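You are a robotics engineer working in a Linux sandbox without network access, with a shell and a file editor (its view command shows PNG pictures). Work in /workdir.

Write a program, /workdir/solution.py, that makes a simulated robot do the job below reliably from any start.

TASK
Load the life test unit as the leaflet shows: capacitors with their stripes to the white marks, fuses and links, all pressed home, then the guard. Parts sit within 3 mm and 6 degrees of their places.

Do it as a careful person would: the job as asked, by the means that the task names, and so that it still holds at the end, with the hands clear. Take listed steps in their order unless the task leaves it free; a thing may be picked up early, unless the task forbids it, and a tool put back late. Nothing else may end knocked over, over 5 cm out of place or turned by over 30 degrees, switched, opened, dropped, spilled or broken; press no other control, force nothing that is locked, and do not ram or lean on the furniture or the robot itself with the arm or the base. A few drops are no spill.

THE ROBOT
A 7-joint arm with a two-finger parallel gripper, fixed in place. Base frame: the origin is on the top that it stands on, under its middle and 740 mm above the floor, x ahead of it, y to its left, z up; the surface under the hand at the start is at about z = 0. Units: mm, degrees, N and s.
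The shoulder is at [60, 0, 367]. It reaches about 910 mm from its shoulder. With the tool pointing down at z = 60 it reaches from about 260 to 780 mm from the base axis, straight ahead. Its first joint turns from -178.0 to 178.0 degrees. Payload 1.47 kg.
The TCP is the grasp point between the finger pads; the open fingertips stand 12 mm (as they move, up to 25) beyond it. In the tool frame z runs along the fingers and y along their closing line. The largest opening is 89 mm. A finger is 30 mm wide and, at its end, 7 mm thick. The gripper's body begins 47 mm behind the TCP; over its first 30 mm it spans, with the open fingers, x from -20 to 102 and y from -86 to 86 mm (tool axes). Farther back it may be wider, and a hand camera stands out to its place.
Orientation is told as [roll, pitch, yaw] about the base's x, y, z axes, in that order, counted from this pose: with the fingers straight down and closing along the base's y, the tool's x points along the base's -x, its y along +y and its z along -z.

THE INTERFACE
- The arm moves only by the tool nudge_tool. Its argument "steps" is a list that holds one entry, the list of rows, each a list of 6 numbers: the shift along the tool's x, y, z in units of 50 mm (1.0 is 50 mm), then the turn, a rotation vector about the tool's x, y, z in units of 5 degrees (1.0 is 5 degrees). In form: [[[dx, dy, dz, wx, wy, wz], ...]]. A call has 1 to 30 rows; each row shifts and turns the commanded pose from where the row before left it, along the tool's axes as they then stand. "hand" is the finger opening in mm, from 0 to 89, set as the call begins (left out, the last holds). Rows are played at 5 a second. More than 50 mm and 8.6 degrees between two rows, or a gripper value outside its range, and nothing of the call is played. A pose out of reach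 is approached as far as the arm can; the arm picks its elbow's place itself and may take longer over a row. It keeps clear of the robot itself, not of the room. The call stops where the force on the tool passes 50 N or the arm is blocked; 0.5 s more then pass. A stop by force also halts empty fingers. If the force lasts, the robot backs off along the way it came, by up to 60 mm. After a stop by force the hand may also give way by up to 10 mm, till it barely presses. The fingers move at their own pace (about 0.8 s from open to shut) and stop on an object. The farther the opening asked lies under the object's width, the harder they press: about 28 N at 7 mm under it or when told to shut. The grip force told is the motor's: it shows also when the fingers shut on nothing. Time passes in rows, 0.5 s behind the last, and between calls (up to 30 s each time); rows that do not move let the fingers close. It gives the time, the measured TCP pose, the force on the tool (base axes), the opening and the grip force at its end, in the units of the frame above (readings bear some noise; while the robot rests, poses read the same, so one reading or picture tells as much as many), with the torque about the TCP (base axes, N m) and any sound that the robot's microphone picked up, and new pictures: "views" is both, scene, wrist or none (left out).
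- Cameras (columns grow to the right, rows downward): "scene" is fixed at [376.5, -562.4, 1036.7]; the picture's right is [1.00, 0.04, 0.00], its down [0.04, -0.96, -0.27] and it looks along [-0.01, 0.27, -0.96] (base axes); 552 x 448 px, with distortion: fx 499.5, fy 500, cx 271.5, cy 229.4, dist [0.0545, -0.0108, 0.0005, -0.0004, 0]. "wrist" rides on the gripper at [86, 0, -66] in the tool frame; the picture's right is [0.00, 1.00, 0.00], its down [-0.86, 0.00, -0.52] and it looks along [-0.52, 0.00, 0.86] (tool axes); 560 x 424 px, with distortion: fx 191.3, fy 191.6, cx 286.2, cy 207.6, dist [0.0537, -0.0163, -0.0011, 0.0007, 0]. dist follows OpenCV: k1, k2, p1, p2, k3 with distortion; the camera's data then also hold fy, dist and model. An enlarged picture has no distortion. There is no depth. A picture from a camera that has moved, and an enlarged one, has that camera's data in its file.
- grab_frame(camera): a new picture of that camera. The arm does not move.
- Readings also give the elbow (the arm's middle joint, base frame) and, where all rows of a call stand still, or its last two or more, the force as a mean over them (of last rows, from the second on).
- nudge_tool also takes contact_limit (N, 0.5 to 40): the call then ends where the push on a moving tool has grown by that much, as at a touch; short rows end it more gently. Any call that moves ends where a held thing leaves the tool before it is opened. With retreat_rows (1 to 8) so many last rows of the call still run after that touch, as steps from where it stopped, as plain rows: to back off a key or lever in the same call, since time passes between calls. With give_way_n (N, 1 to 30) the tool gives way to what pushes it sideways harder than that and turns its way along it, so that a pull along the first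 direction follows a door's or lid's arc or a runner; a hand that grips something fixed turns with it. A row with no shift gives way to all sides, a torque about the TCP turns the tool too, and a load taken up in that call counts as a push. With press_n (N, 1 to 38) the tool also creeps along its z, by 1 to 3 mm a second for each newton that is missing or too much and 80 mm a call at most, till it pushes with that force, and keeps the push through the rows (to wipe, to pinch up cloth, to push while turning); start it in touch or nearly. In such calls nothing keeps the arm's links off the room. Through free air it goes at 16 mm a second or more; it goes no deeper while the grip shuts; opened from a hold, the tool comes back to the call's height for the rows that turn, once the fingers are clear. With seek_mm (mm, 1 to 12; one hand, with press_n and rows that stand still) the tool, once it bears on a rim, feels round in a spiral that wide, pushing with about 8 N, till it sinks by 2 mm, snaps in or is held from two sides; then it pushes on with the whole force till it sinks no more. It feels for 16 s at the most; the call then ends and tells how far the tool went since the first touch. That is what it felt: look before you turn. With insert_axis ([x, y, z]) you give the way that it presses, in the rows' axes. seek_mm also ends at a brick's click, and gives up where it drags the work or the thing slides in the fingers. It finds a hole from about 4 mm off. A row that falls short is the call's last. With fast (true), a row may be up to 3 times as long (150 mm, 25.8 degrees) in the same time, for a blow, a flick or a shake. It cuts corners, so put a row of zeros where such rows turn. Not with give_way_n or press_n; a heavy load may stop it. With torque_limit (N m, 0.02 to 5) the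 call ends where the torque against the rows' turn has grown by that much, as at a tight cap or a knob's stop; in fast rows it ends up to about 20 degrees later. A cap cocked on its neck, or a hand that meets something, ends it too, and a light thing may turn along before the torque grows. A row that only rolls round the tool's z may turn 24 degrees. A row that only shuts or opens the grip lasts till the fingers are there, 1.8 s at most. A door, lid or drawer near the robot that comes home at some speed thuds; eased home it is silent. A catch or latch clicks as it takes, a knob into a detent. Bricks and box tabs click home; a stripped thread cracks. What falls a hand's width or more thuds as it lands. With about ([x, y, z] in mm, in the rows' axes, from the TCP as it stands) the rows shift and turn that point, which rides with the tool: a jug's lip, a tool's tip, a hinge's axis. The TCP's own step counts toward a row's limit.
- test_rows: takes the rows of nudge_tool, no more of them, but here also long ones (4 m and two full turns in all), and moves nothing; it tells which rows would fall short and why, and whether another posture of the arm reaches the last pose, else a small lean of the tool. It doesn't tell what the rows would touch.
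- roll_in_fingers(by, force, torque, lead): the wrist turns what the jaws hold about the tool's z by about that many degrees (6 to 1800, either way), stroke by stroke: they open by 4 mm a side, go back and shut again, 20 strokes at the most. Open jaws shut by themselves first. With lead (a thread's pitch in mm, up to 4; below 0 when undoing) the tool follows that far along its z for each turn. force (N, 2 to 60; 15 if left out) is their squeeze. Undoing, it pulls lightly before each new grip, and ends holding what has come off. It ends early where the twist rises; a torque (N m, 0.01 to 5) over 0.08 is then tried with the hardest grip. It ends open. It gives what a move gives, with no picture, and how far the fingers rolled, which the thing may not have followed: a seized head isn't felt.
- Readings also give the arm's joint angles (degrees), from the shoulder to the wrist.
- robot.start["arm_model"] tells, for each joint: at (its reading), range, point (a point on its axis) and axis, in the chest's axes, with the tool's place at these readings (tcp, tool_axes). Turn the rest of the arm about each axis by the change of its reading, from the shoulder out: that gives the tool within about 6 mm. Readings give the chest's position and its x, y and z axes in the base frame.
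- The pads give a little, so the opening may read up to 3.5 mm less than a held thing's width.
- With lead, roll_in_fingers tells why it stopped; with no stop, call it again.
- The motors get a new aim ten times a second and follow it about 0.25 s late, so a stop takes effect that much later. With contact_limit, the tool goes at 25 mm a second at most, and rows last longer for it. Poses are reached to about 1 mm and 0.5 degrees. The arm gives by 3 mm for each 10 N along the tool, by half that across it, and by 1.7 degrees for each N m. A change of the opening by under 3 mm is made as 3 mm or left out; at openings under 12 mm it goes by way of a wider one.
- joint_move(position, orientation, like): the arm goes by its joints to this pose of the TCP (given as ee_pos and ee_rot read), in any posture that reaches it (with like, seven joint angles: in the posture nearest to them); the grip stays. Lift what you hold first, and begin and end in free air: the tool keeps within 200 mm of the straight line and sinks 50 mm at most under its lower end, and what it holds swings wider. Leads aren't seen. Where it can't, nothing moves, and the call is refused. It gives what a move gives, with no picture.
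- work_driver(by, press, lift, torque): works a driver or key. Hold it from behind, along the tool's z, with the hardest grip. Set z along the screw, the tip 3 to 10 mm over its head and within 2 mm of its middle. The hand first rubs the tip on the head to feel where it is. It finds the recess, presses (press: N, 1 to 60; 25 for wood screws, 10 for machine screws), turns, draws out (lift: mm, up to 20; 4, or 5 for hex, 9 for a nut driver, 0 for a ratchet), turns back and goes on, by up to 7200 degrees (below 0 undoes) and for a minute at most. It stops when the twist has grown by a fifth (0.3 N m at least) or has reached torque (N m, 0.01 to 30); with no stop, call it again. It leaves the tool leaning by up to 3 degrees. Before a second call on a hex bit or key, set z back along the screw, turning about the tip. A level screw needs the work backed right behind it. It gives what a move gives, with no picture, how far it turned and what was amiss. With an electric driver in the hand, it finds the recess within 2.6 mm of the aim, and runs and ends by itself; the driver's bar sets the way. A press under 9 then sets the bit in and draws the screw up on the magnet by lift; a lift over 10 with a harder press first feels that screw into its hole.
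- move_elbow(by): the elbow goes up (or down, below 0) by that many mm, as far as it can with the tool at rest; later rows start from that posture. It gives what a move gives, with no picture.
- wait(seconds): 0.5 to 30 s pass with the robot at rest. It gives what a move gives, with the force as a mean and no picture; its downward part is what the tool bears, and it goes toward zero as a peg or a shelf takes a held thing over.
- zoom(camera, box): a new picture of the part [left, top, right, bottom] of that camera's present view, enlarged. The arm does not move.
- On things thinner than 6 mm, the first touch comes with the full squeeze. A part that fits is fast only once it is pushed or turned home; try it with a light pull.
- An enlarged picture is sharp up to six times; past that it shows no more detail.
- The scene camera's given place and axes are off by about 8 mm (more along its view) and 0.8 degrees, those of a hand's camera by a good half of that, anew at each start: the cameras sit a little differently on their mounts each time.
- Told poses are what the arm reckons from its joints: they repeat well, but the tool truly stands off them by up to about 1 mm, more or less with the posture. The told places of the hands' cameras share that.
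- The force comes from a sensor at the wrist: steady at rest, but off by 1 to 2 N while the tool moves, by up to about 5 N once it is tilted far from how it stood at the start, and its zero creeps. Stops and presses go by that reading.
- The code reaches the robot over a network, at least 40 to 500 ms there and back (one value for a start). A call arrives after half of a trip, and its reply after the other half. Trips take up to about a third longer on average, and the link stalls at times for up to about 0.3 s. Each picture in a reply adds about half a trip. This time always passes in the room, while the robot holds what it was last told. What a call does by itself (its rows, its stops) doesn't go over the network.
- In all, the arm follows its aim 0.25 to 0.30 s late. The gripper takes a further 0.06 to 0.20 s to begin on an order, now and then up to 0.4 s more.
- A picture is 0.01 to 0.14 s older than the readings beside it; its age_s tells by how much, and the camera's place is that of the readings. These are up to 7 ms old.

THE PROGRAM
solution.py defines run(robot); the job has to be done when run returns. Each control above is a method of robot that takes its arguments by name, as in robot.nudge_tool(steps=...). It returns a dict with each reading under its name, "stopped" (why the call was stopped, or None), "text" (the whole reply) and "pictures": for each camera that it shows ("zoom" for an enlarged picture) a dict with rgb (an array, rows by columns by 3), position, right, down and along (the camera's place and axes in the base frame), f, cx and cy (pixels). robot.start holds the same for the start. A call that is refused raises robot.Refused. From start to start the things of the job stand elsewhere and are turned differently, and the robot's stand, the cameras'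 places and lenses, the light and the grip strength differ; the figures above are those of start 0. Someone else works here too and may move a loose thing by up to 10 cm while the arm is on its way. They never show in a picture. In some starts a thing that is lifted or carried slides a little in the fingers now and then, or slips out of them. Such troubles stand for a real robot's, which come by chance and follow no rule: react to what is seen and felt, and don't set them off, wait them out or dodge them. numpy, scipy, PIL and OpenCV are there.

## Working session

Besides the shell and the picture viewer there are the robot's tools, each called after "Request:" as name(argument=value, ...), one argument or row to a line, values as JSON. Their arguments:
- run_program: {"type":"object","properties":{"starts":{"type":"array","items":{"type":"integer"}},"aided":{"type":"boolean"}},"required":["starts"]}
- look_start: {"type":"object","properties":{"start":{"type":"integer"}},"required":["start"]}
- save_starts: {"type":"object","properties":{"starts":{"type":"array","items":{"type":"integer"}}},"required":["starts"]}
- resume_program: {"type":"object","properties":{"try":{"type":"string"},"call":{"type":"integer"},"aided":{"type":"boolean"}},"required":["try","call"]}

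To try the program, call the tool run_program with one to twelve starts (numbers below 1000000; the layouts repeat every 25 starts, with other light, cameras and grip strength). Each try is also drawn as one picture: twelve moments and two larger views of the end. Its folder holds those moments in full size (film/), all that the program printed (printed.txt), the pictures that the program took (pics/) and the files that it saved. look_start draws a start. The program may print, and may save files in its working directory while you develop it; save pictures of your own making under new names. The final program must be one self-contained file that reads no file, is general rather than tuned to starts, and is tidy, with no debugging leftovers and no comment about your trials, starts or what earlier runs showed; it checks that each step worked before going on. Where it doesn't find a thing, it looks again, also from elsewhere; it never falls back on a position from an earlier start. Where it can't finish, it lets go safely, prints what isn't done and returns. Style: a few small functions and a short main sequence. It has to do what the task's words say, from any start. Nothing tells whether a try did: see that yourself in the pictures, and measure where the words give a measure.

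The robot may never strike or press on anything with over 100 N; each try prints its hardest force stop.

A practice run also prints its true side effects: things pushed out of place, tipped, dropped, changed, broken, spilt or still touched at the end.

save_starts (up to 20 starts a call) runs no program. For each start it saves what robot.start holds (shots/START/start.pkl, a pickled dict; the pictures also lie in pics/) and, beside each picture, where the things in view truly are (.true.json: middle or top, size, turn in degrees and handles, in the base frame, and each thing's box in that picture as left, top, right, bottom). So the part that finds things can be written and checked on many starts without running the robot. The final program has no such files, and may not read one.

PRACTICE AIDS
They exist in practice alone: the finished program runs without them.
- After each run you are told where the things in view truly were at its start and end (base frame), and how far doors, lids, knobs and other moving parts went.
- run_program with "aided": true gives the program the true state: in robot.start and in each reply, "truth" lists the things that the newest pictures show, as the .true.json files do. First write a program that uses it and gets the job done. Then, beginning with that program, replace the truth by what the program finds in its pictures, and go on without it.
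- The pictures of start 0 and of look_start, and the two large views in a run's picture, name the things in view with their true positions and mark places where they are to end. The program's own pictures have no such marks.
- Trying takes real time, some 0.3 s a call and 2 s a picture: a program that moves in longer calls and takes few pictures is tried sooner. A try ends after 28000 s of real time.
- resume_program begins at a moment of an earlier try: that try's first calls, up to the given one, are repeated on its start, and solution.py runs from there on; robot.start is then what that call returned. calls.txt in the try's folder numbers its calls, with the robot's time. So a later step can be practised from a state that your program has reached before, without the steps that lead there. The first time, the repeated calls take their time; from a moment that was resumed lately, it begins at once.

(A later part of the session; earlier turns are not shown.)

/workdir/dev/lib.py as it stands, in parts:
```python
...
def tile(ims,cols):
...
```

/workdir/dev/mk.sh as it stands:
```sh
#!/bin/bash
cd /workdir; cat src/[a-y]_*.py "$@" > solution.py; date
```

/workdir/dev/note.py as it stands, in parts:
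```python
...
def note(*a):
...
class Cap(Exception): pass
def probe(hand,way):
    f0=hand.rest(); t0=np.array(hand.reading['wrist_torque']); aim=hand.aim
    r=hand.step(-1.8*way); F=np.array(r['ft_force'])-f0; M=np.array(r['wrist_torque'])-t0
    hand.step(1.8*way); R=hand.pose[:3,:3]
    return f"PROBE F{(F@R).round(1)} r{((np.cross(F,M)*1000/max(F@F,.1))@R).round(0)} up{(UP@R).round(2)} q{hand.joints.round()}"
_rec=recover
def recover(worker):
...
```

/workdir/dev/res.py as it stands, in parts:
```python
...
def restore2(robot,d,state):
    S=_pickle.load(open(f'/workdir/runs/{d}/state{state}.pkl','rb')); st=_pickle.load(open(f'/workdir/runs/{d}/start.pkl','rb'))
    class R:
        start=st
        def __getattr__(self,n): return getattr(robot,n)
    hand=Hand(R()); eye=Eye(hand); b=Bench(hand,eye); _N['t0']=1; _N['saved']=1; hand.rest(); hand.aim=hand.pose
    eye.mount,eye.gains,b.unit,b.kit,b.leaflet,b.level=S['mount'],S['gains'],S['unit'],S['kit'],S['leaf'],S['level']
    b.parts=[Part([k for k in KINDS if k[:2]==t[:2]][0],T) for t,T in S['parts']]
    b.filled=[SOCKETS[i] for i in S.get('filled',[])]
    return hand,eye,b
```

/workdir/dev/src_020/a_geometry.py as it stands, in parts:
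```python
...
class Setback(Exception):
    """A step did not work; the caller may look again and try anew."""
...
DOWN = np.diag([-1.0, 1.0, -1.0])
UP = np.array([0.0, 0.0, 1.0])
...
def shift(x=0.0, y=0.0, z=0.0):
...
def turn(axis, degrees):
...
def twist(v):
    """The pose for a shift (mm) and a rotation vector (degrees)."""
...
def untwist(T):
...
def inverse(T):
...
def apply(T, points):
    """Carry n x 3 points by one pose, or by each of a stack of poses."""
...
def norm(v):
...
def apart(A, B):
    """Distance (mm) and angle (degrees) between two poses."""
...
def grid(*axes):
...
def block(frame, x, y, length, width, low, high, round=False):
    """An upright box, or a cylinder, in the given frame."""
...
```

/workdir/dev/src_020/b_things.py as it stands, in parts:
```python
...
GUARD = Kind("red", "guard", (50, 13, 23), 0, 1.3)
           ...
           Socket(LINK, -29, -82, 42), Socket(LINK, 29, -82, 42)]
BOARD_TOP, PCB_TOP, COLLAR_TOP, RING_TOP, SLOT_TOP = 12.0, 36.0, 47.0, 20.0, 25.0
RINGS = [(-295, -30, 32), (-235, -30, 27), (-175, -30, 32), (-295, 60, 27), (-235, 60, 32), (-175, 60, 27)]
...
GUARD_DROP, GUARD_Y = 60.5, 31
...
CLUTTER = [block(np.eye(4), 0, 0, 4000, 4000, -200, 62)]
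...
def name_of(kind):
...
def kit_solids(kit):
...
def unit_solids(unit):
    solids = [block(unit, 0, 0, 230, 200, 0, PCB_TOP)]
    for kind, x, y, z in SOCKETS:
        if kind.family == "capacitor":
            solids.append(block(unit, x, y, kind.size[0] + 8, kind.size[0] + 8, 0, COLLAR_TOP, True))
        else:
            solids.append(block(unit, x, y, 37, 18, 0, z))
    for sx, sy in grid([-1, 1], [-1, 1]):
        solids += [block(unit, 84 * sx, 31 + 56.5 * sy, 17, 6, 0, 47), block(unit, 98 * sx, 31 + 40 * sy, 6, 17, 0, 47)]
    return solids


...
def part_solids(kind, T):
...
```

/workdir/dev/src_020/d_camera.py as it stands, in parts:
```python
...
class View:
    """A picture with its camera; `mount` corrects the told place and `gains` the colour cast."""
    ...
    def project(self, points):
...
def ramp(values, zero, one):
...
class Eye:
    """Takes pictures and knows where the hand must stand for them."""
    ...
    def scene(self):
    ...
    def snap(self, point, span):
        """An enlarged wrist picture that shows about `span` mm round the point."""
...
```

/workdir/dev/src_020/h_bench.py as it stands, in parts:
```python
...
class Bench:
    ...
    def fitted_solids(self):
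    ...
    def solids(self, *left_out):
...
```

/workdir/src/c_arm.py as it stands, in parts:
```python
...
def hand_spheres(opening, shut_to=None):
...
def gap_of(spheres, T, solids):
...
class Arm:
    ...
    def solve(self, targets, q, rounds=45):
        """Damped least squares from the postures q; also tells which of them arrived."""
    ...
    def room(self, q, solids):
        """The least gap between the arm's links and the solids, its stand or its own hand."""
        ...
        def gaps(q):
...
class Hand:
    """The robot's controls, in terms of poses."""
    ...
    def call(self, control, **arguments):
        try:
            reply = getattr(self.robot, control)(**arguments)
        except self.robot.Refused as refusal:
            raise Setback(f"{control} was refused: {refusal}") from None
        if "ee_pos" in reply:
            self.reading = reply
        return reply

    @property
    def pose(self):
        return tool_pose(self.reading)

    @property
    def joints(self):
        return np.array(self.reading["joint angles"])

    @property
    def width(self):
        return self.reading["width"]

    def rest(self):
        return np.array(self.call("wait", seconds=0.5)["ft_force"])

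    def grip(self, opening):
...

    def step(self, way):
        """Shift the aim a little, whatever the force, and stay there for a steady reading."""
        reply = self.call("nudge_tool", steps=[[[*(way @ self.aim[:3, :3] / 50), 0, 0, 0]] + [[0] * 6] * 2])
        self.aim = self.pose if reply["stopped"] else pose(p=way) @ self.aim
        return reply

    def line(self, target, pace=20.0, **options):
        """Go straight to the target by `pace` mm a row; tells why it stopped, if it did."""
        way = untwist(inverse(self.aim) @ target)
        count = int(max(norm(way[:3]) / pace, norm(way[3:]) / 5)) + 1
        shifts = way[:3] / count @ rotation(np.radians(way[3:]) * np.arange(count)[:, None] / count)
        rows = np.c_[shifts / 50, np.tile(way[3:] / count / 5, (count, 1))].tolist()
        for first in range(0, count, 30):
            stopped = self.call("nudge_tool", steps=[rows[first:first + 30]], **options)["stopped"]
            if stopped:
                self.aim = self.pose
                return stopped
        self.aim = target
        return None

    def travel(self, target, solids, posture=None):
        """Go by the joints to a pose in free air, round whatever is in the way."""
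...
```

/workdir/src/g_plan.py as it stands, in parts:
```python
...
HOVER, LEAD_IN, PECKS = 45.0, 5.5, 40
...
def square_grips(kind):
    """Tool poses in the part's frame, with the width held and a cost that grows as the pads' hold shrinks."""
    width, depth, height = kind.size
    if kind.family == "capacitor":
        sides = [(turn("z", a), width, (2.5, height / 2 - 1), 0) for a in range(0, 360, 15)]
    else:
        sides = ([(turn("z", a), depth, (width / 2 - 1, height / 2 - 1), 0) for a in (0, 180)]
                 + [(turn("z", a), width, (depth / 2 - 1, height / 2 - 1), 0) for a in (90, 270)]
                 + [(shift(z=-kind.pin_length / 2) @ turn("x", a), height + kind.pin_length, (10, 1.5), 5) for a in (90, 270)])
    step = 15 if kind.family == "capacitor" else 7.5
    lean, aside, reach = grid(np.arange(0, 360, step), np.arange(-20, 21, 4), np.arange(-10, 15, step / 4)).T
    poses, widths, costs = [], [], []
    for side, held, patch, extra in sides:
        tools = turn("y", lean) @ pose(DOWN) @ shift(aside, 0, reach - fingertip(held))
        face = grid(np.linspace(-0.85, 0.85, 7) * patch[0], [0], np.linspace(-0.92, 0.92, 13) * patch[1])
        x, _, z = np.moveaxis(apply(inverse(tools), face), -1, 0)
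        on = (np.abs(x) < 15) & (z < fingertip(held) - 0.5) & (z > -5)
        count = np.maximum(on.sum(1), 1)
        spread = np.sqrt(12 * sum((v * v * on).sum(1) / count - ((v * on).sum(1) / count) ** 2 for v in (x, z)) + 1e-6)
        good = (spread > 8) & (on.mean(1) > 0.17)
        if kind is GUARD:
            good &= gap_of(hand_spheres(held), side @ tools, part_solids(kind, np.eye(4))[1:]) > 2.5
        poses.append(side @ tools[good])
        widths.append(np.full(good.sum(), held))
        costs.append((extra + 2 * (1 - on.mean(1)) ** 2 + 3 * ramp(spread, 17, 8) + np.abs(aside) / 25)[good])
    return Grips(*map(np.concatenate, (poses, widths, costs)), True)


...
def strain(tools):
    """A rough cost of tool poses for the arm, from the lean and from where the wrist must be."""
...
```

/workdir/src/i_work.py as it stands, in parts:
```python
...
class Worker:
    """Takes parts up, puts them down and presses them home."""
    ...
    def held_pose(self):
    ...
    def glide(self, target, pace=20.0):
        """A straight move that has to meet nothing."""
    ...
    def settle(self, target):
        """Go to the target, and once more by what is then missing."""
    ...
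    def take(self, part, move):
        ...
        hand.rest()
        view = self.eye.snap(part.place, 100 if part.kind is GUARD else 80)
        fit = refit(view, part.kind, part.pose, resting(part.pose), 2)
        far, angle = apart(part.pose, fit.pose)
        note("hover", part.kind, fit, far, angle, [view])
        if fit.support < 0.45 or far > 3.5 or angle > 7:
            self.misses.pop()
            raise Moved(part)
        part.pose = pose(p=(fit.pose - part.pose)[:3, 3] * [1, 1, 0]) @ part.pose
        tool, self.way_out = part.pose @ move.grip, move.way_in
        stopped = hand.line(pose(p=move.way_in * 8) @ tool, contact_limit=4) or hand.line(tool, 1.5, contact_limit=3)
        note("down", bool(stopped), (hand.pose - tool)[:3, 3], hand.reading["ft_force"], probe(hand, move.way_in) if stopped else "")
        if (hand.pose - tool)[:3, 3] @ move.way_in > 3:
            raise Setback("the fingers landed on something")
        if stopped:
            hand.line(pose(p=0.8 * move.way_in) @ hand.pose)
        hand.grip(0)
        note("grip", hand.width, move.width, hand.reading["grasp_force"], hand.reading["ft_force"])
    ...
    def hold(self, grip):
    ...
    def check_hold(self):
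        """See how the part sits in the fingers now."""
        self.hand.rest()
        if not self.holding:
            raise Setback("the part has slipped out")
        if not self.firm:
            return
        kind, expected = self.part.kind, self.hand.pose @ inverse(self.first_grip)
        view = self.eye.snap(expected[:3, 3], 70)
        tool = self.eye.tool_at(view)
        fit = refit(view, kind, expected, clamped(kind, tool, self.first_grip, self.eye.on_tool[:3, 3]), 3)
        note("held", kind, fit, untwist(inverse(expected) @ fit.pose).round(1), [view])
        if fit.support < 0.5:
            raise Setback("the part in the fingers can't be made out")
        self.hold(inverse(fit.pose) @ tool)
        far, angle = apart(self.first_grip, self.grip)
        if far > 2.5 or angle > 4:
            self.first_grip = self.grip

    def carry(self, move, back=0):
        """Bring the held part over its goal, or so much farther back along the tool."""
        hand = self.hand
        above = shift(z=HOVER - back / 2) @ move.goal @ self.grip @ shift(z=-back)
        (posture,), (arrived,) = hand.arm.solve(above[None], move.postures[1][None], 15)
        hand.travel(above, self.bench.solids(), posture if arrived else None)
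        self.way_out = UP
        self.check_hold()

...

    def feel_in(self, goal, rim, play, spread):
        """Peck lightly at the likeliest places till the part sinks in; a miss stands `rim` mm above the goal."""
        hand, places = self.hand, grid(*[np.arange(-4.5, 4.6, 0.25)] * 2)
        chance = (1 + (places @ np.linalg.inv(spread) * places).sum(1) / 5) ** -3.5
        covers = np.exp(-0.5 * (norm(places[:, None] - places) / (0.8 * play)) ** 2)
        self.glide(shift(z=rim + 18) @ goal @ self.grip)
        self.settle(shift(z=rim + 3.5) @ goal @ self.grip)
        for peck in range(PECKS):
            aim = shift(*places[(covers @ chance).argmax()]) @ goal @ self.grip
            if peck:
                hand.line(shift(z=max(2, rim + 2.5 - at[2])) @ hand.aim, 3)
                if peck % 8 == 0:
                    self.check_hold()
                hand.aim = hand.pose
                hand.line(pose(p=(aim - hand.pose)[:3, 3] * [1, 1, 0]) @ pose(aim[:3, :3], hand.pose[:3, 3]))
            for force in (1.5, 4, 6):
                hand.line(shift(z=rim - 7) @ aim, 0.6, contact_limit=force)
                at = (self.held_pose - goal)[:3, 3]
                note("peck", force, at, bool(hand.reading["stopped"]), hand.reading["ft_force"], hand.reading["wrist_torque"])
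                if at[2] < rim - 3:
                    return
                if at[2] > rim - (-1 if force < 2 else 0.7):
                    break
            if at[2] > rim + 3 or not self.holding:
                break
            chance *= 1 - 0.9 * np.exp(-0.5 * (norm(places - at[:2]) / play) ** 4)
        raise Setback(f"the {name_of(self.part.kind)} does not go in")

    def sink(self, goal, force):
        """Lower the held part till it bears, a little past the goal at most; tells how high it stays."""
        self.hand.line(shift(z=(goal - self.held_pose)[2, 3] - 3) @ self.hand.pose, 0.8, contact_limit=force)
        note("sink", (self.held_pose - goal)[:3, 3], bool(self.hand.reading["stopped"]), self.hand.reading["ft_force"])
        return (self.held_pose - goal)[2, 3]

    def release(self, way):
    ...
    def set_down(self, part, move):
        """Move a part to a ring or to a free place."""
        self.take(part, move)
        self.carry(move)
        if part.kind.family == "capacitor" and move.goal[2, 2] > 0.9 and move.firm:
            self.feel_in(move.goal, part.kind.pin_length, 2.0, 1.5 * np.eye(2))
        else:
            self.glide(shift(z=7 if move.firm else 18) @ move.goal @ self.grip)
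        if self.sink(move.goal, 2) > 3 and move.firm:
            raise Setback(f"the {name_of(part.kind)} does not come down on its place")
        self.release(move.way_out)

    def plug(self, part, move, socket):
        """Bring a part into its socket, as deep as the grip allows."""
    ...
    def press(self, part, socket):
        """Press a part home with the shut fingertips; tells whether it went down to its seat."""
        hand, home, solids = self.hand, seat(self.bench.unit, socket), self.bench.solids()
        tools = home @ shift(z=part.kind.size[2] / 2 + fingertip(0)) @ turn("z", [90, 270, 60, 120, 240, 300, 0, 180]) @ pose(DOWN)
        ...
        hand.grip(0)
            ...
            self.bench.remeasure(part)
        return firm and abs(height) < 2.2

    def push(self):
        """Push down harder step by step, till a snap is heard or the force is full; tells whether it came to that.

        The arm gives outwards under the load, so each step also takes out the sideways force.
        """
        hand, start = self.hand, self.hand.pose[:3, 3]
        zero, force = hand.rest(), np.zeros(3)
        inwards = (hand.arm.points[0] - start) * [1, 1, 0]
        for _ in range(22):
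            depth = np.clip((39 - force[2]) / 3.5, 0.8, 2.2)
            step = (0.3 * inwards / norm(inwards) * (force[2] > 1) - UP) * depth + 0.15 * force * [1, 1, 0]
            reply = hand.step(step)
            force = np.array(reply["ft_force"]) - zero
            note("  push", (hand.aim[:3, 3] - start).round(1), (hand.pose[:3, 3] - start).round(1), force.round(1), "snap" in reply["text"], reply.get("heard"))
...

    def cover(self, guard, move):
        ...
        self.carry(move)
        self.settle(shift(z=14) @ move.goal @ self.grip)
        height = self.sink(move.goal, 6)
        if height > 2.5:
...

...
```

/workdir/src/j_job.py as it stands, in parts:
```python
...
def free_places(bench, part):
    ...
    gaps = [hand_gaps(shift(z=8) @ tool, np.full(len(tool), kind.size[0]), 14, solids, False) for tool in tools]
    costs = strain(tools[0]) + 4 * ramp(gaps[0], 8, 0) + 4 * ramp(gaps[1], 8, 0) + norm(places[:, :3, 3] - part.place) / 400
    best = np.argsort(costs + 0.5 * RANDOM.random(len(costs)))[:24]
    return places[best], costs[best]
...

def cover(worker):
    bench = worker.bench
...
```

```bash
cd /workdir; python - <<'E'
import re
def sub(path,a,b,n=1):
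    s=open(path).read(); assert s.count(a)>=1,(path,a); open(path,'w').write(s.replace(a,b) if n==0 else s.replace(a,b,n))
def between(path,a,b,new):
    s=open(path).read(); i=s.index(a); j=s.index(b,i); open(path,'w').write(s[:i]+new+s[j:])
c='src/c_arm.py'
sub(c,'''    def rest(self):
        return np.array(self.call("wait", seconds=0.5)["ft_force"])
''','''    @property
    def wrench(self):
        return np.r_[self.reading["ft_force"], self.reading["wrist_torque"]]

    def rest(self):
        self.call("wait", seconds=0.5)
        return self.wrench
''')
between(c,'    def step(self, way):','    def line(','''    def step(self, target):
        """Move the aim a little, whatever the force, and stay there for a steady reading."""
        row = untwist(inverse(self.aim) @ target) / [50, 50, 50, 5, 5, 5]
        stopped = self.call("nudge_tool", steps=[[row.tolist()] + [[0] * 6] * 2])["stopped"]
        self.aim = self.pose if stopped else target
        return stopped

''')
w='src/i_work.py'
between(w,'    def feel_in(','    def sink(','''    def bear_down(self, most, zero, steps):
        """Push down step by step with up to `most` newtons, yielding the force after each step.

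        The arm gives outwards under a load, so it aims inwards by as much; it yields to sideways force and to twist.
        """
        hand, load, foreseen = self.hand, np.zeros(6), 0
        inwards = (hand.arm.points[0] - hand.pose[:3, 3]) * [1, 1, 0]
        for _ in range(steps):
            depth = np.clip((most - load[2]) / 2.5, -0.5, 2.2)
            growth = load[2] + depth - foreseen
            foreseen += growth
            way = 0.28 * growth * inwards / norm(inwards) + 0.25 * load[:3] * [1, 1, 0] - depth * UP
            middle, spin = hand.pose[:3, 3], 0.0
            if self.part:
                middle = self.held_pose[:3, 3]
                torque = load[5] + np.cross(hand.pose[:3, 3] - middle, load[:3])[2] / 1000
                spin = np.clip(10 * torque, -1, 1) * (0.15 if self.part.kind is GUARD else 1)
            if hand.step(pose(p=middle + way) @ turn("z", spin) @ pose(p=-middle) @ hand.aim):
                return
            load = hand.wrench - zero
            yield load[2]

    def feel_in(self, goal, rim, play, spread):
        """Peck lightly at the likeliest places till the part sinks in; a miss stands about `rim` mm above the goal."""
        hand, places = self.hand, grid(*[np.arange(-4.5, 4.6, 0.25)] * 2)
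        chance = (1 + (places @ np.linalg.inv(spread) * places).sum(1) / 5) ** -3.5
        covers = np.exp(-0.5 * (norm(places[:, None] - places) / (0.8 * play)) ** 2)
        self.glide(shift(z=rim + 18) @ goal @ self.grip)
        self.settle(shift(z=rim + 3.5) @ goal @ self.grip)
        zero, top = hand.rest(), rim

        def height():
            return (self.held_pose - goal)[2, 3]

        for peck in range(PECKS):
            aim = shift(*places[(covers @ chance).argmax()]) @ goal @ self.grip
            if peck:
                hand.line(shift(z=max(2, rim + 2.5 - height())) @ hand.aim, 3)
                if peck % 8 == 0:
                    self.check_hold()
                hand.aim = hand.pose
                hand.line(pose(p=(aim - hand.pose)[:3, 3] * [1, 1, 0]) @ pose(aim[:3, :3], hand.pose[:3, 3]))
            for force in (1.5, 3.5):
                if rim - 3 < height() < rim + 1.5 or force < 2:
                    hand.line(shift(z=rim - 7) @ aim, 0.6, contact_limit=force)
                    note("peck", force, (self.held_pose - goal)[:3, 3], bool(hand.reading["stopped"]), (hand.wrench - zero).round(2))
            at = (self.held_pose - goal)[:3, 3]
            if rim - 3 < at[2] < top - 0.6:
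                for step, _ in enumerate(self.bear_down(7, zero, 9)):
                    note("  ease", untwist(inverse(goal) @ hand.aim @ inverse(self.grip)).round(1), untwist(inverse(goal) @ self.held_pose).round(1), (hand.wrench - zero).round(2))
                    if height() < rim - 3 or (step > 2 and height() > top - 1):
                        break
            if height() < rim - 3:
                return
            if at[2] > rim + 3 or not self.holding:
                break
            top = np.clip(at[2], top, rim + 1)
            chance *= 1 - 0.9 * np.exp(-0.5 * (norm(places - at[:2]) / play) ** 4)
        raise Setback(f"the {name_of(self.part.kind)} does not go in")

''')
between(w,'    def push(self):','    def cover(','''    def push(self):
        """Push down harder and harder, till a little past a snap or to the full force; tells whether it came to that."""
        hand, start, past_snap = self.hand, self.hand.pose[:3, 3], 0
        for force in self.bear_down(40, hand.rest(), 24):
            note("  push", (hand.aim[:3, 3] - start).round(1), (hand.pose[:3, 3] - start).round(1), hand.wrench[:3].round(1), hand.reading.get("heard"))
            past_snap += past_snap > 0 or "snap" in hand.reading["text"]
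            if force > 37.5 or past_snap > 2:
                return True
            if norm((hand.pose[:3, 3] - start)[:2]) > 5:
                break
        return past_snap > 0

''')
sub(w,'return firm and abs(height) < 2.2','return firm and abs(height) < 2.6')
between(w,'''        self.settle(shift(z=14) @ move.goal @ self.grip)
''','        self.release(move.way_out)\n\n    def back_off','''        self.feel_in(move.goal, TAB_TOP - PCB_TOP, 1.5, 1.5 * np.eye(2))
        if self.sink(move.goal, 5) > 2.5:
            raise Setback("the guard does not go down between its tabs")
''')
sub(w,'''        self.hold(inverse(fit.pose) @ tool)
        far, angle = apart(self.first_grip, self.grip)
        if far > 2.5 or angle > 4:
            self.first_grip = self.grip
''','''        seen = inverse(fit.pose) @ tool
        far, angle = apart(self.first_grip, seen)
        if far > 2.5 or angle > (6 if kind is GUARD else 4):
            self.first_grip = seen
        self.hold(self.first_grip if kind is GUARD else seen)
''')
between(w,'    def carry(','        self.way_out = UP\n        self.check_hold()','''    def carry(self, move, back=0):
        """Bring the held part over its goal; if the arm can, so much farther back along the tool."""
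        hand, backs = self.hand, np.array([back, back / 2, 0])
        aboves = shift(z=HOVER - backs / 2) @ move.goal @ self.grip @ shift(z=-backs)
        postures, arrived = hand.arm.solve(aboves, np.tile(move.postures[1], (3, 1)), 15)
        best = arrived.argmax() if arrived.any() else 2
        hand.travel(aboves[best], self.bench.solids(), postures[best] if arrived.any() else None)
''')
sub(w,'if self.sink(move.goal, 2) > 3 and move.firm:','if self.sink(move.goal, 2) > (3 if move.goal[2, 2] > 0.9 else 6) and move.firm:')
sub(w,'''        part.pose = pose(p=(fit.pose - part.pose)[:3, 3] * [1, 1, 0]) @ part.pose
''','''        if part.kind is not GUARD:
            part.pose = pose(p=(fit.pose - part.pose)[:3, 3] * [1, 1, 0]) @ part.pose
''')
b='src/b_things.py'
sub(b,'BOARD_TOP, PCB_TOP, COLLAR_TOP, RING_TOP, SLOT_TOP = 12.0, 36.0, 47.0, 20.0, 25.0','BOARD_TOP, PCB_TOP, COLLAR_TOP, TAB_TOP, RING_TOP, SLOT_TOP = 12.0, 36.0, 47.0, 47.0, 20.0, 25.0')
sub(b,'17, 6, 0, 47), block(unit, 98 * sx, 31 + 40 * sy, 6, 17, 0, 47)]','17, 6, 0, TAB_TOP),\n                   block(unit, 98 * sx, GUARD_Y + 40 * sy, 6, 17, 0, TAB_TOP)]')
sub(b,'84 * sx, 31 + 56.5','84 * sx, GUARD_Y + 56.5')
g='src/g_plan.py'
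sub(g,'(depth / 2 - 1, height / 2 - 1), 0) for a in (90, 270)]','(depth / 2 - 1, height / 2 - 1), 2 * (kind is GUARD)) for a in (90, 270)]')
j='src/j_job.py'
sub(j,'''    costs = strain(tools[0]) + 4 * ramp(gaps[0], 8, 0) + 4 * ramp(gaps[1], 8, 0) + norm(places[:, :3, 3] - part.place) / 400
''','''    far = norm(places[:, :3, 3] - part.place)
    costs = strain(tools[0]) + 4 * ramp(gaps[0], 8, 0) + 4 * ramp(gaps[1], 8, 0) + far / 400 + 3 * (far < 45)
''')
n='dev/note.py'
between(n,'def probe(','_rec=recover','''def probe(hand,way):
    f0=hand.rest(); aim=hand.aim
    hand.step(pose(p=-1.8*way)@aim); d=hand.wrench-f0; F,M=d[:3],d[3:]
    hand.step(aim); R=hand.pose[:3,:3]
    return f"PROBE F{(F@R).round(1)} r{((np.cross(F,M)*1000/max(F@F,.1))@R).round(0)} up{(UP@R).round(2)} q{hand.joints.round()}"
''')
E
cat > dev/e10.py <<'E'

def _run(robot):
    hand,eye,b=restore2(robot,'020_start23',5); w=Worker(b)
    zero=hand.rest()
    note('at',hand.pose,[eye.snap(apply(hand.pose,[(0,0,20)])[0],200)])
    note(probe(hand,-hand.pose[:3,2])); note(probe(hand,UP))
    for p in b.parts: note(p.kind,p.pose,gap_of(hand_spheres(hand.width),hand.pose[None],part_solids(p.kind,p.pose)))
    note('fitted',gap_of(hand_spheres(hand.width),hand.pose[None],b.fitted_solids()),'unit',gap_of(hand_spheres(hand.width),hand.pose[None],unit_solids(b.unit)),'kit',gap_of(hand_spheres(hand.width),hand.pose[None],kit_solids(b.kit)),'arm',hand.arm.room(hand.joints[None],b.solids()))
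    note('fitted in tool',apply(inverse(hand.pose),[s.pose[:3,3] for s in b.fitted_solids()]))
    hand.call('zoom',camera='scene',box=(lambda c:[c[0]-70,c[1]-57,c[0]+70,c[1]+57])(View(hand.call('grab_frame',camera='scene')['pictures']['scene']).project(apply(hand.pose,[(0,0,-50)])[0]).tolist()))
E
ls runs/020_start23/*.pkl; grep -n "=====\|SETB\|down \|MOVE" runs/020_start23/log.txt | cut -c1-200
```

```text
runs/020_start23/start.pkl
runs/020_start23/state0.pkl
runs/020_start23/state1.pkl
runs/020_start23/state10.pkl
runs/020_start23/state2.pkl
runs/020_start23/state3.pkl
runs/020_start23/state4.pkl
runs/020_start23/state5.pkl
runs/020_start23/state6.pkl
runs/020_start23/state7.pkl
runs/020_start23/state8.pkl
runs/020_start23/state9.pkl
19:t162 c118 cpu43  ===== 0 call 118
20:t162 c118 cpu44  MOVE socket0 blue capacitor [ 256.31 -216.46   26.99] False 3.30 29.36 60.00 [ 332.2 -112.9   39.9   -0.    -0.  -105.1] 30 40
22:t177 c125 cpu45  down None [-0.06 -0.12 -0.04] [-0.3, 0.8, -0.1]
31:t204 c145 cpu49  MOVE socket0 blue capacitor [ 332.25 -112.98   39.22] True 1.28 0.08 0.03 [ 391.4 -220.2   55.9   -0.     0.   -45.2] 30 40
35:t223 c157 cpu50  down None [0.05 0.51 0.61] [0.4, -0.2, -0.2]
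47:t260 c183 cpu51  ===== 1 call 183
48:t260 c183 cpu53  MOVE socket1 brown capacitor [ 205.56 -228.41   24.05] False 3.27 45.45 45.00 [ 332.2 -112.9   35.9    0.     0.   -75.1] 25 35
50:t272 c189 cpu53  down None [ 0.2  -0.49 -0.07] [-0.4, 0.5, 0.4]
100:t417 c327 cpu54  SETBACK the brown capacitor does not go in
115:t570 c427 cpu93  MOVE socket1 brown capacitor [ 474.66 -138.37   23.99] False 3.17 45.69 45.00 [ 332.9 -112.8   35.9    0.     0.   -45.1] 25 35
117:t583 c434 cpu93  down stopped in row 2: the force on the tool changed by as much as was asked; the commanded pose now lies on the row's line, as far along as the tool got [ 0.3  -0.12 15.14] [-0.4
119:t583 c434 cpu93  SETBACK the fingers landed on something
123:t627 c465 cpu108  MOVE socket1 brown capacitor [ 203.68 -228.77   23.75] False 3.48 45.13 45.00 [ 332.6 -112.7   35.9    0.     0.    74.9] 25 35
125:t641 c472 cpu109  down None [ 0.18 -0.29 -0.06] [-0.2, 0.8, -0.2]
133:t667 c492 cpu113  MOVE socket1 brown capacitor [ 332.44 -113.23   36.  ] True 1.79 0.21 0.03 [ 432.1 -261.9   51.9   -0.     0.   -45.2] 25 35
136:t688 c503 cpu114  down None [-0.47 -0.26  0.16] [-0.1, 0.3, -0.1]
152:t734 c539 cpu121  MOVE socket1 brown capacitor [ 432.34 -261.56   52.59] True 0.94 1.20 0.03 [ 432.2 -261.7   51.9   -0.     0.   -45.3] 25 35
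155:t750 c548 cpu122  down None [ 0.3  -0.35  0.18] [0.1, 0.0, -0.1]
168:t786 c574 cpu123  ===== 2 call 574
169:t786 c574 cpu124  MOVE socket2 blue capacitor [298.41 -14.58  26.42] False 3.64 30.38 60.00 [ 332.6 -112.7   39.9   -0.    -0.  -135.1] 30 40
171:t798 c581 cpu124  down None [ 0.26  0.1  -0.59] [-0.2, 0.7, -0.1]
178:t825 c599 cpu131  MOVE socket2 blue capacitor [ 332.63 -112.45   39.77] True 1.33 15.08 15.01 [ 473.2 -302.5   55.9   -0.     0.   -45.3] 30 40
181:t846 c610 cpu132  down None [-0.28 -0.4   0.34] [0.5, -0.2, 0.0]
194:t884 c637 cpu133  ===== 3 call 637
195:t884 c637 cpu135  MOVE socket3 brown capacitor [ 474.81 -138.61   23.99] False 5.22 45.69 45.00 [ 332.6 -112.7   35.9    0.     0.    44.9] 25 35
197:t896 c644 cpu136  down stopped in row 2: the force on the tool changed by as much as was asked; the commanded pose now lies on the row's line, as far along as the tool got [ 0.46 -0.34 14.34] [-0.
199:t896 c644 cpu136  SETBACK the fingers landed on something
203:t943 c675 cpu153  MOVE socket3 brown capacitor [ 254.18 -153.3    24.18] False 7.04 47.10 45.00 [ 332.8 -112.8   35.9    0.     0.   134.9] 25 35
205:t956 c682 cpu153  down None [ 0.02  0.61 -0.14] [1.0, -0.6, -0.6]
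215:t986 c705 cpu159  MOVE socket3 brown capacitor [ 333.   -113.11   36.01] True 1.72 0.23 0.03 [ 355.4 -255.5   51.9   -0.     0.   -45. ] 25 35
218:t1008 c716 cpu160  down None [-0.01 -0.18 -0.25] [0.3, 0.0, -0.3]
232:t1053 c747 cpu161  ===== 4 call 747
233:t1053 c747 cpu164  MOVE socket4 blue capacitor [174.23 -48.92  26.61] False 4.33 30.00 15.00 [ 202.4 -214.4   26.9  -45.8 -100.4  103.3] 30 40
235:t1063 c753 cpu164  down None [ 0.13 -0.18  0.9 ] [0.5, -0.4, -0.2]
242:t1090 c772 cpu168  MOVE socket4 blue capacitor [ 196.49 -209.06   26.39] False 3.59 45.11 45.00 [ 332.8 -112.8   39.9    0.     0.    74.9] 30 40
244:t1105 c780 cpu169  down None [-0.01  0.54  0.78] [-0.4, 1.3, 0.0]
252:t1130 c798 cpu175  MOVE socket4 blue capacitor [ 332.75 -113.48   40.46] True 1.17 14.65 14.97 [ 396.5 -296.3   55.9   -0.     0.   -45. ] 30 40
255:t1150 c808 cpu177  down None [-0.   -0.21 -0.3 ] [-0.1, 0.1, 0.1]
270:t1194 c841 cpu188  MOVE socket4 blue capacitor [ 397.17 -297.1    56.21] True 0.74 1.97 0.03 [ 396.5 -296.4   55.9   -0.     0.   -45. ] 30 40
273:t1215 c850 cpu190  down None [-0.01  0.22  0.33] [0.1, 0.1, -0.3]
286:t1252 c877 cpu191  ===== 5 call 877
287:t1252 c877 cpu191  MOVE socket5 brown capacitor [ 474.86 -138.68   23.99] False 7.22 45.69 45.00 [ 332.8 -112.8   35.9    0.     0.   -15.1] 25 35
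289:t1263 c884 cpu192  down stopped in row 2: the force on the tool changed by as much as was asked; the commanded pose now lies on the row's line, as far along as the tool got [ 0.67 -0.79 15.  ] [-0
291:t1263 c884 cpu192  SETBACK the fingers landed on something
295:t1308 c915 cpu208  MOVE socket5 brown capacitor [ 474.95 -138.84   23.99] False 8.00 47.59 45.00 [ 332.8 -112.9   35.9    0.     0.    74.9] 25 35
297:t1321 c921 cpu209  down stopped in row 2: the force on the tool changed by as much as was asked; the commanded pose now lies on the row's line, as far along as the tool got [ 2.68 -3.39 14.36] [-0
299:t1321 c921 cpu209  SETBACK the fingers landed on something
304:t1364 c950 cpu225  MOVE socket5 brown capacitor [ 474.7  -138.59   23.99] False 7.97 47.59 45.00 [ 332.5 -113.1   35.9    0.     0.    44.9] 25 35
306:t1378 c957 cpu225  down stopped in row 2: the force on the tool changed by as much as was asked; the commanded pose now lies on the row's line, as far along as the tool got [-1.92  1.94 10.16] [-0
308:t1378 c957 cpu225  SETBACK the fingers landed on something
312:t1426 c988 cpu242  MOVE socket5 brown capacitor [ 474.38 -138.6    23.99] False 10.56 47.59 45.00 [ 332.6 -113.    35.9    0.     0.    44.9] 25 35
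314:t1441 c996 cpu243  down stopped in row 3: the force on the tool changed by as much as was asked; the commanded pose now lies on the row's line, as far along as the tool got [-1.02  1.61  7.62] [0.
316:t1441 c996 cpu243  SETBACK the fingers landed on something
321:t1490 c1026 cpu260  MOVE socket5 brown capacitor [ 474.4  -138.52   23.99] False 10.14 47.59 45.00 [ 332.4 -113.2   35.9    0.     0.    75. ] 25 35
323:t1501 c1032 cpu261  down stopped in row 2: the force on the tool changed by as much as was asked; the commanded pose now lies on the row's line, as far along as the tool got [ 2.66 -2.91 14.16] [-
325:t1501 c1032 cpu261  SETBACK the fingers landed on something
330:t1546 c1061 cpu278  MOVE socket5 brown capacitor [ 474.71 -138.37   23.99] False 12.18 47.59 45.00 [ 332.5 -113.2   35.9    0.     0.    75. ] 25 35
332:t1558 c1067 cpu278  down stopped in row 2: the force on the tool changed by as much as was asked; the commanded pose now lies on the row's line, as far along as the tool got [ 2.94 -2.02 11.32] [-
334:t1558 c1067 cpu278  SETBACK the fingers landed on something
339:t1602 c1096 cpu293  ===== 6 call 1096
340:t1602 c1096 cpu299  MOVE socket6 yellow fuse [ 562.34 -463.48   34.2 ] True 2.07 23.12 22.51 [ 317.2 -293.8   58.     0.     0.   135. ] 8.80 18.80
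343:t1624 c1105 cpu300  down None [ 0.76  0.03 -0.13] [0.4, 0.0, -0.1]
393:t1777 c1243 cpu302  SETBACK the yellow fuse does not go in
399:t1848 c1280 cpu326  MOVE socket6 yellow fuse [ 562.43 -464.8    34.39] True 2.04 15.37 14.99 [ 317.3 -293.7   58.    -0.     0.   -45. ] 8.80 18.80
402:t1871 c1289 cpu327  down None [-0.22  0.44 -0.57] [0.3, 0.1, 0.0]
452:t2020 c1425 cpu329  SETBACK the yellow fuse does not go in
469:t2179 c1525 cpu380  MOVE socket6 yellow fuse [ 562.9  -464.     34.25] True 2.45 29.89 30.01 [ 317.4 -293.8   58.    -0.     0.   -45.1] 8.80 18.80
472:t2199 c1534 cpu381  down None [-0.13 -0.7  -0.8 ] [0.5, 0.4, -0.1]
522:t2350 c1672 cpu383  SETBACK the yellow fuse does not go in
528:t2417 c1709 cpu405  MOVE socket6 yellow fuse [ 562.11 -463.39   34.36] True 2.04 15.22 14.99 [ 317.3 -293.9   58.    -0.     0.   -45. ] 8.80 18.80
531:t2437 c1718 cpu406  down None [ 0.12 -0.18 -0.57] [0.6, 0.2, -0.3]
581:t2587 c1855 cpu408  SETBACK the yellow fuse does not go in
597:t2755 c1957 cpu461  MOVE socket6 yellow fuse [ 562.5  -464.41   34.31] True 2.34 29.65 30.01 [ 317.3 -293.6   58.    -0.     0.   -45. ] 8.80 18.80
600:t2774 c1966 cpu462  down None [-0.24  0.04  0.  ] [0.8, 0.5, -0.3]
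650:t2924 c2104 cpu464  SETBACK the yellow fuse does not go in
656:t2993 c2143 cpu486  MOVE socket6 yellow fuse [ 562.57 -463.73   34.38] True 2.03 15.39 14.99 [ 317.5 -293.8   58.    -0.     0.   -45. ] 8.80 18.80
659:t3012 c2152 cpu487  down None [-0.34 -0.21 -0.27] [0.5, 0.5, -0.4]
709:t3162 c2288 cpu489  SETBACK the yellow fuse does not go in
715:t3222 c2322 cpu503  ===== 7 call 2322
716:t3222 c2322 cpu505  MOVE socket7 red fuse [ 449.34 -521.72   16.23] False 6.35 7.32 7.50 [ 516.6 -198.4   16.3   41.7 -100.9 -100.9] 28.80 38.80
718:t3233 c2328 cpu505  down None [ 0.17  0.57 -0.23] [0.1, 0.7, -0.2]
724:t3259 c2347 cpu509  MOVE socket7 red fuse [ 518.07 -197.43   15.89] True 6.30 37.53 52.48 [ 358.4 -334.9   58.     0.     0.   134.9] 28.80 38.80
727:t3273 c2356 cpu510  down None [ 0.18 -0.34 -0.11] [0.2, 0.7, -0.3]
731:t3279 c2360 cpu510  SETBACK the part has slipped out
735:t3323 c2389 cpu525  MOVE socket7 red fuse [ 521.24 -201.44   16.08] True 7.04 38.42 52.48 [ 358.2 -334.9   58.    -0.     0.   -45. ] 28.80 38.80
738:t3339 c2398 cpu526  down None [-0.11 -0.    0.16] [0.5, 0.3, -0.6]
788:t3494 c2537 cpu528  SETBACK the red fuse does not go in
795:t3575 c2582 cpu548  MOVE socket7 red fuse [ 520.8  -201.5    15.87] True 7.05 38.73 52.48 [ 358.5 -335.2   58.     0.     0.   135. ] 28.80 38.80
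798:t3590 c2591 cpu550  down None [-0.15  0.05  0.33] [0.4, 0.5, -0.3]
848:t3744 c2730 cpu551  SETBACK the red fuse does not go in
853:t3809 c2766 cpu564  MOVE socket7 red fuse [ 522.8  -201.6    15.53] True 6.62 37.13 52.48 [ 358.5 -334.9   58.     0.     0.   135. ] 28.80 38.80
856:t3824 c2775 cpu565  down None [-0.12 -0.22 -0.43] [0.6, 0.8, 0.0]
906:t3981 c2914 cpu566  SETBACK the red fuse does not go in
913:t4062 c2958 cpu585  MOVE socket7 red fuse [ 522.19 -201.76   15.98] True 7.03 38.49 52.48 [ 358.5 -334.9   58.     0.     0.   135. ] 28.80 38.80
916:t4078 c2967 cpu586  down None [-0.41 -0.4   0.17] [0.4, 1.0, -0.8]
966:t4232 c3106 cpu588  SETBACK the red fuse does not go in
973:t4306 c3151 cpu604  MOVE socket7 red fuse [ 522.24 -201.54   16.26] True 7.03 38.53 52.48 [ 358.3 -334.7   58.     0.     0.   135. ] 28.80 38.80
976:t4321 c3160 cpu604  down None [ 0.36 -0.04  0.6 ] [0.5, 0.9, -0.6]
1026:t4477 c3300 cpu606  SETBACK the red fuse does not go in
1031:t4543 c3336 cpu622  ===== 8 call 3336
1032:t4543 c3336 cpu627  MOVE socket8 guard [ 645.57 -391.31   72.07] False 5.23 22.50 22.50 [ 162.9 -183.5   72.4    0.     0.   -45.1] 13 23
1034:t4560 c3342 cpu627  down None [ 0.51 -0.34  0.12] [0.1, 0.5, 0.0]
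1038:t4565 c3347 cpu628  SETBACK the goal of the move is not in free air
1043:t4622 c3380 cpu643  MOVE socket8 orange fuse [ 555.23 -284.54   16.06] False 12.42 7.26 7.50 [ 410.3  -92.2   16.3   15.6 -119.3 -119.3] 32.00 37.00
1045:t4635 c3387 cpu643  down None [-0.3  -0.13  0.08] [-0.1, 0.8, 0.0]
1052:t4661 c3406 cpu647  MOVE socket8 orange fuse [410.37 -92.54  15.79] True 6.83 36.68 52.48 [ 399.7 -376.    58.     0.     0.   135. ] 28.80 38.80
1055:t4675 c3415 cpu648  down None [-0.05 -0.38  0.03] [0.7, 0.6, -0.5]
1105:t4824 c3553 cpu650  SETBACK the orange fuse does not go in
1111:t4888 c3588 cpu665  MOVE socket8 orange fuse [409.78 -89.63  16.36] True 6.48 46.29 44.98 [ 399.2 -375.9   58.     0.     0.   135. ] 28.80 38.80
1115:t4905 c3598 cpu666  down None [0.31 0.17 0.26] [0.4, 0.6, -0.2]
1165:t5062 c3736 cpu669  SETBACK the orange fuse does not go in
1173:t5138 c3780 cpu686  MOVE socket8 orange fuse [408.81 -85.6   15.92] True 6.61 68.20 22.48 [ 399.6 -375.8   58.     0.     0.   135. ] 28.80 38.80
1176:t5156 c3791 cpu688  down None [ 0.27 -0.23 -0.04] [0.3, 1.2, -0.1]
1180:t5162 c3796 cpu692  SETBACK no clear way for the arm
1187:t5237 c3839 cpu705  MOVE socket8 orange fuse [408.46 -85.71  16.2 ] True 6.55 45.75 44.98 [ 399.4 -375.8   58.     0.     0.   135. ] 28.80 38.80
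1190:t5258 c3852 cpu706  down None [ 0.05  0.17 -0.22] [0.2, 1.2, 0.0]
1240:t5413 c3992 cpu709  SETBACK the orange fuse does not go in
1247:t5486 c4032 cpu725  MOVE socket8 orange fuse [407.68 -81.37  16.2 ] True 6.56 45.80 44.98 [ 399.4 -376.1   58.     0.     0.   135. ] 28.80 38.80
1250:t5508 c4045 cpu726  down None [0.8  0.07 0.19] [0.5, 0.7, 0.0]
1301:t5667 c4186 cpu730  SETBACK the orange fuse does not go in
1307:t5737 c4226 cpu742  ===== 9 call 4226
1308:t5737 c4226 cpu743  MOVE socket9 link [ 435.63 -489.97   17.52] True 8.71 29.92 59.98 [ 313.7 -338.5   59.4   -0.     0.   -45. ] 30.00 40.00
1311:t5751 c4235 cpu744  down None [-0.51 -0.09 -0.47] [0.2, 1.2, 0.7]
1361:t5902 c4373 cpu746  SETBACK the link does not go in
1368:t5970 c4414 cpu761  MOVE socket9 link [ 435.76 -489.35   17.45] True 8.77 31.15 59.98 [ 314.  -338.2   59.4   -0.     0.   -45.1] 30.00 40.00
1371:t5986 c4423 cpu762  down None [-0.07 -0.08  0.23] [-0.1, 0.8, 0.1]
1388:t6039 c4463 cpu763  ===== 10 call 4463
1389:t6039 c4463 cpu764  MOVE socket10 link [ 356.17 -447.05   17.42] True 10.60 46.86 44.98 [ 354.9 -379.2   59.4   -0.     0.   -45.1] 30.00 35.00
1392:t6054 c4472 cpu765  down None [-0.34 -0.13 -0.01] [0.1, 0.9, 0.3]
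```

```bash
cd /workdir; sed -i "s/'020_start23',5/'020_start23',1/" dev/e10.py; sed -i "s/S\['level'\]/S.get('level',0.)/" dev/res.py; dev/mk.sh dev/note.py dev/res.py dev/e10.py
```

```text
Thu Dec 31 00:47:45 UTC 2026
```

Request:
resume_program(
  try="020_start23",
  call=434,
  aided=true,
)

```text
start 23: the program ran to its end; ended at 598 s after 11 calls; force stops 0; side effects: none; picture: runs/024_start23/film.png
truly, at the start (base frame, mm): life test unit middle [393.0, -300.0, 30.0], turned -45.0 degrees; clear guard middle [646.0, -391.0, 48.0], turned -45.0 degrees; blue test capacitor middle [298.0, -12.0, 27.0], turned 5.0 degrees; brown test capacitor middle [477.0, -136.0, 25.0], turned -50.0 degrees; blue test capacitor middle [258.0, -214.0, 27.0], turned -44.0 degrees; brown test capacitor middle [252.0, -154.0, 24.0], turned -59.0 degrees; blue test capacitor middle [174.0, -46.0, 27.0], turned -177.0 degrees; brown test capacitor middle [205.0, -225.0, 25.0], turned 8.0 degrees; yellow plug-in fuse middle [562.0, -463.0, 29.0], turned -45.0 degrees; red plug-in fuse middle [454.0, -524.0, 17.0], turned -118.0 degrees; orange plug-in fuse middle [559.0, -288.0, 17.0], turned -136.0 degrees; white link plug middle [355.0, -452.0, 18.0], turned 156.0 degrees; white link plug middle [430.0, -490.0, 18.0], turned 95.0 degrees; leaflet middle [700.0, -91.0, 133.0], turned -30.0 degrees; life test kit board middle [414.0, -279.0, 13.0], turned -45.0 degrees; red banana plug middle [217.0, 69.0, 6.0], turned -45.0 degrees
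truly, at the end (base frame, mm): life test unit middle [393.0, -300.0, 30.0], turned -45.0 degrees; clear guard middle [646.0, -391.0, 48.0], turned -45.0 degrees; brown test capacitor middle [252.0, -154.0, 25.0], turned -59.0 degrees; blue test capacitor middle [174.0, -46.0, 27.0], turned -177.0 degrees; brown test capacitor middle [205.0, -226.0, 24.0], turned 8.0 degrees; yellow plug-in fuse middle [562.0, -463.0, 29.0], turned -45.0 degrees; red plug-in fuse middle [454.0, -524.0, 17.0], turned -118.0 degrees; orange plug-in fuse middle [559.0, -288.0, 17.0], turned -136.0 degrees; white link plug middle [355.0, -452.0, 18.0], turned 156.0 degrees; white link plug middle [430.0, -490.0, 18.0], turned 95.0 degrees; life test kit board middle [414.0, -279.0, 13.0], turned -45.0 degrees; black banana plug middle [762.0, -476.0, 6.0], turned -45.0 degrees; leaflet middle [700.0, -91.0, 133.0], turned -30.0 degrees; black banana plug middle [790.0, -504.0, 6.0], turned -45.0 degrees; green banana plug middle [822.0, -536.0, 6.0], turned -45.0 degrees
```

```bash
cd /workdir; cat runs/024_start23/log.txt | cut -c1-200; ls runs/024_start23/pics; python - <<'E'
import cv2,numpy as np,glob
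fs=sorted(glob.glob('/workdir/runs/024_start23/pics/*zoom.png'))
ims=[cv2.imread(f) for f in fs]
h=max(i.shape[0] for i in ims)
cv2.imwrite('/workdir/dev/a.png',np.hstack([np.pad(i,((0,h-i.shape[0]),(0,0),(0,0))) for i in ims]))
E
```

```text
t591 c3 cpu1 [001] at [ 487.8 -381.5  230.7  141.1   39.5   21.1]
t594 c6 cpu1  PROBE F[-0.1  0.1 -0.2] r[-12. -21.  -4.] up[ 0.11  0.57 -0.81] q[-52.  15.   4. 129. -57.   1. -23.]
t598 c9 cpu1  PROBE F[-0.1 -0.  -0.3] r[ 48. -11. -14.] up[ 0.11  0.57 -0.81] q[-52.  15.   4. 129. -57.   1. -23.]
t598 c9 cpu1  guard [ 645.6 -391.3   72.1    0.     0.   134.7] [40.]
t598 c9 cpu1  blue capacitor [298.4 -14.6  26.4  75.5 -62.7  68.1] [40.]
t598 c9 cpu1  blue capacitor [ 174.2  -48.9   26.6   14.3 -122.2  122.6] [40.]
t598 c9 cpu1  brown capacitor [ 205.6 -228.4   24.    80.8  -53.7   63. ] [40.]
t598 c9 cpu1  brown capacitor [ 474.7 -138.4   24.    45.1  -79.1   15.9] [40.]
t598 c9 cpu1  brown capacitor [ 254.2 -153.3   24.2 -103.9    1.8  -87.8] [40.]
t598 c9 cpu1  yellow fuse [ 562.2 -463.6   34.4    1.2    0.1  -45.2] [40.]
t598 c9 cpu1  red fuse [ 448.8 -522.2   16.2   53.7  -89.7  -89.6] [40.]
t598 c9 cpu1  orange fuse [ 555.2 -284.5   16.1   40.3 -101.2 -102. ] [40.]
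t598 c9 cpu1  link [ 435.6 -490.    17.5  -71.6   65.5  -65.8] [40.]
t598 c9 cpu1  link [ 356.2 -447.1   17.4  -90.3   19.6  -17.9] [40.]
t598 c9 cpu1  fitted [40.] unit [40.] kit [40.] arm [40.]
t598 c9 cpu1  fitted in tool [[ -11.37 -253.87   33.75]]
t598 c11 cpu1  END wall 566.70
483_zoom.json
483_zoom.png
490_scene.json
490_scene.png
491_zoom.json
491_zoom.png
```

View /workdir/dev/a.png

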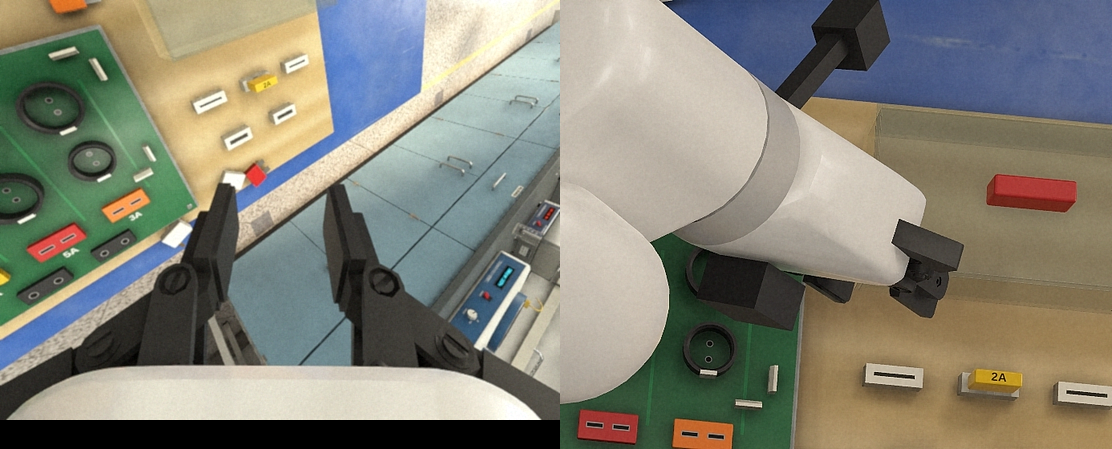

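```bash
cd /workdir; sed -n 424,436p runs/020_start23/calls.txt | cut -c1-200; head -3 runs/020_start23/calls.txt | cut -c1-200; grep -n "" runs/020_start23/log.txt | sed -n 115,119p | cut -c1-160
```

```text
424 574.7 s nudge_tool
425 576.6 s joint_move
426 578.4 s joint_move
427 579.4 s joint_move
428 580.5 s wait
429 580.5 s zoom
430 582.9 s nudge_tool
431 583.9 s nudge_tool
432 586.3 s nudge_tool
433 587.7 s joint_move
434 589.7 s joint_move
435 591.6 s joint_move
436 592.7 s wait
1 1.2 s nudge_tool
2 1.2 s grab_frame
3 8.7 s joint_move
115:t570 c427 cpu93  MOVE socket1 brown capacitor [ 474.66 -138.37   23.99] False 3.17 45.69 45.00 [ 332.9 -112.8   35.9    0.     0.   -45.1] 25 35
116:t580 c433 cpu93 [040] hover brown capacitor at [ 474.8 -138.6   24. ] z[-0.76 -0.65 -0.01] sup 0.97 col 0.89 mar 0 0.29 0.43 | err [ 0.1 -0.7 -1. ] tilt 90 
117:t583 c434 cpu93  down stopped in row 2: the force on the tool changed by as much as was asked; the commanded pose now lies on the row's line, as far along a
118:t583 c434 cpu93  PRINT Setback: the fingers landed on something
119:t583 c434 cpu93  SETBACK the fingers landed on something
```

```bash
cd /workdir; cat dev/lib.py | head -20; cat runs/024_start23/pics/491_zoom.json | head -c 900; cat > dev/e11.py <<'E'

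def _run(robot):
    hand=Hand(robot); eye=Eye(hand); v=eye.scene(); out=[]
    c=v.pose[:3,3]; P=np.array([450,-150,330.])
    for lean,bear,roll in [(70,0,r) for r in (0,45,90,135,180,-135,-90,-45)]:
        T=pose(p=P+[150,0,-60])@turn('z',bear)@turn('y',-lean)@pose(DOWN)@turn('z',roll)
        try: hand.travel(T,CLUTTER)
        except Setback as s: note(s); continue
        hand.rest()
        px=v.project(apply(hand.pose,[(0,0,-130)])[0]); half=np.array([125,101.]); px=np.clip(px,half,v.size-half)
        z=hand.call('zoom',camera='scene',box=np.r_[px-half,px+half].tolist())['pictures']['zoom']
        out.append((z,hand.pose,hand.joints,hand.width,roll))
    _pickle.dump((out,dict(robot.start)),open('out.pkl','wb'))
E
dev/mk.sh dev/note.py dev/res.py dev/e11.py
```

```text
import glob,pickle,json,time,os
for _f in sorted(glob.glob('/workdir/src/[a-y]_*.py')): exec(compile(open(_f).read(),_f,'exec'))
np.set_printoptions(precision=2,suppress=True,linewidth=170)
def wr(n,im): cv2.imwrite('/workdir/dev/'+n,np.ascontiguousarray(np.clip(im,0,255).astype('u1')[:,:,::-1]))
def start_of(s): return pickle.load(open(f'/workdir/shots/{s}/start.pkl','rb'))
def truth_of(s):
    return [t for t in json.load(open(f'/workdir/shots/{s}/pics/000_scene.true.json'))['things']]
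def tile(ims,cols):
    ims=list(ims)
    while len(ims)%cols: ims.append(ims[0]*0)
    return np.vstack([np.hstack(ims[i:i+cols]) for i in range(0,len(ims),cols)])
def unpack(d,mount=np.eye(4),gains=1.0):
    R=d['told'][:3,:3]
    return View(dict(rgb=d['rgb'],right=R[:,0],down=R[:,1],along=R[:,2],position=d['told'][:3,3],f=d['f'],cx=d['centre'][0],cy=d['centre'][1]),mount,gains)
def data(s):
    f=sorted(glob.glob(f'/workdir/runs/*_start{s}/data.pkl'))[-1]
    return pickle.load(open(f,'rb'))
ORDER=[GUARD,BLUE,BROWN,BLUE,BROWN,BLUE,BROWN,YELLOW,RED,ORANGE,LINK,LINK]
def overlay(view,kind,T,size=240,span=62,text=''):
    e=Evidence(view,kind,T[:3,3]); _,_,px,run=e.outline(T[None]); c=view.project(T[:3,3]); k=size/(span*e.scale)
{"position": [222.7, -460.8, 1056.0], "right": [0.7789, -0.6271, 0.0], "down": [-0.6143, -0.7629, -0.2016], "along": [0.1264, 0.157, -0.9795], "f": 1709.6, "cx": 8.7, "cy": 369.9, "age_s": 0.029}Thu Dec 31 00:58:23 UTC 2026
```

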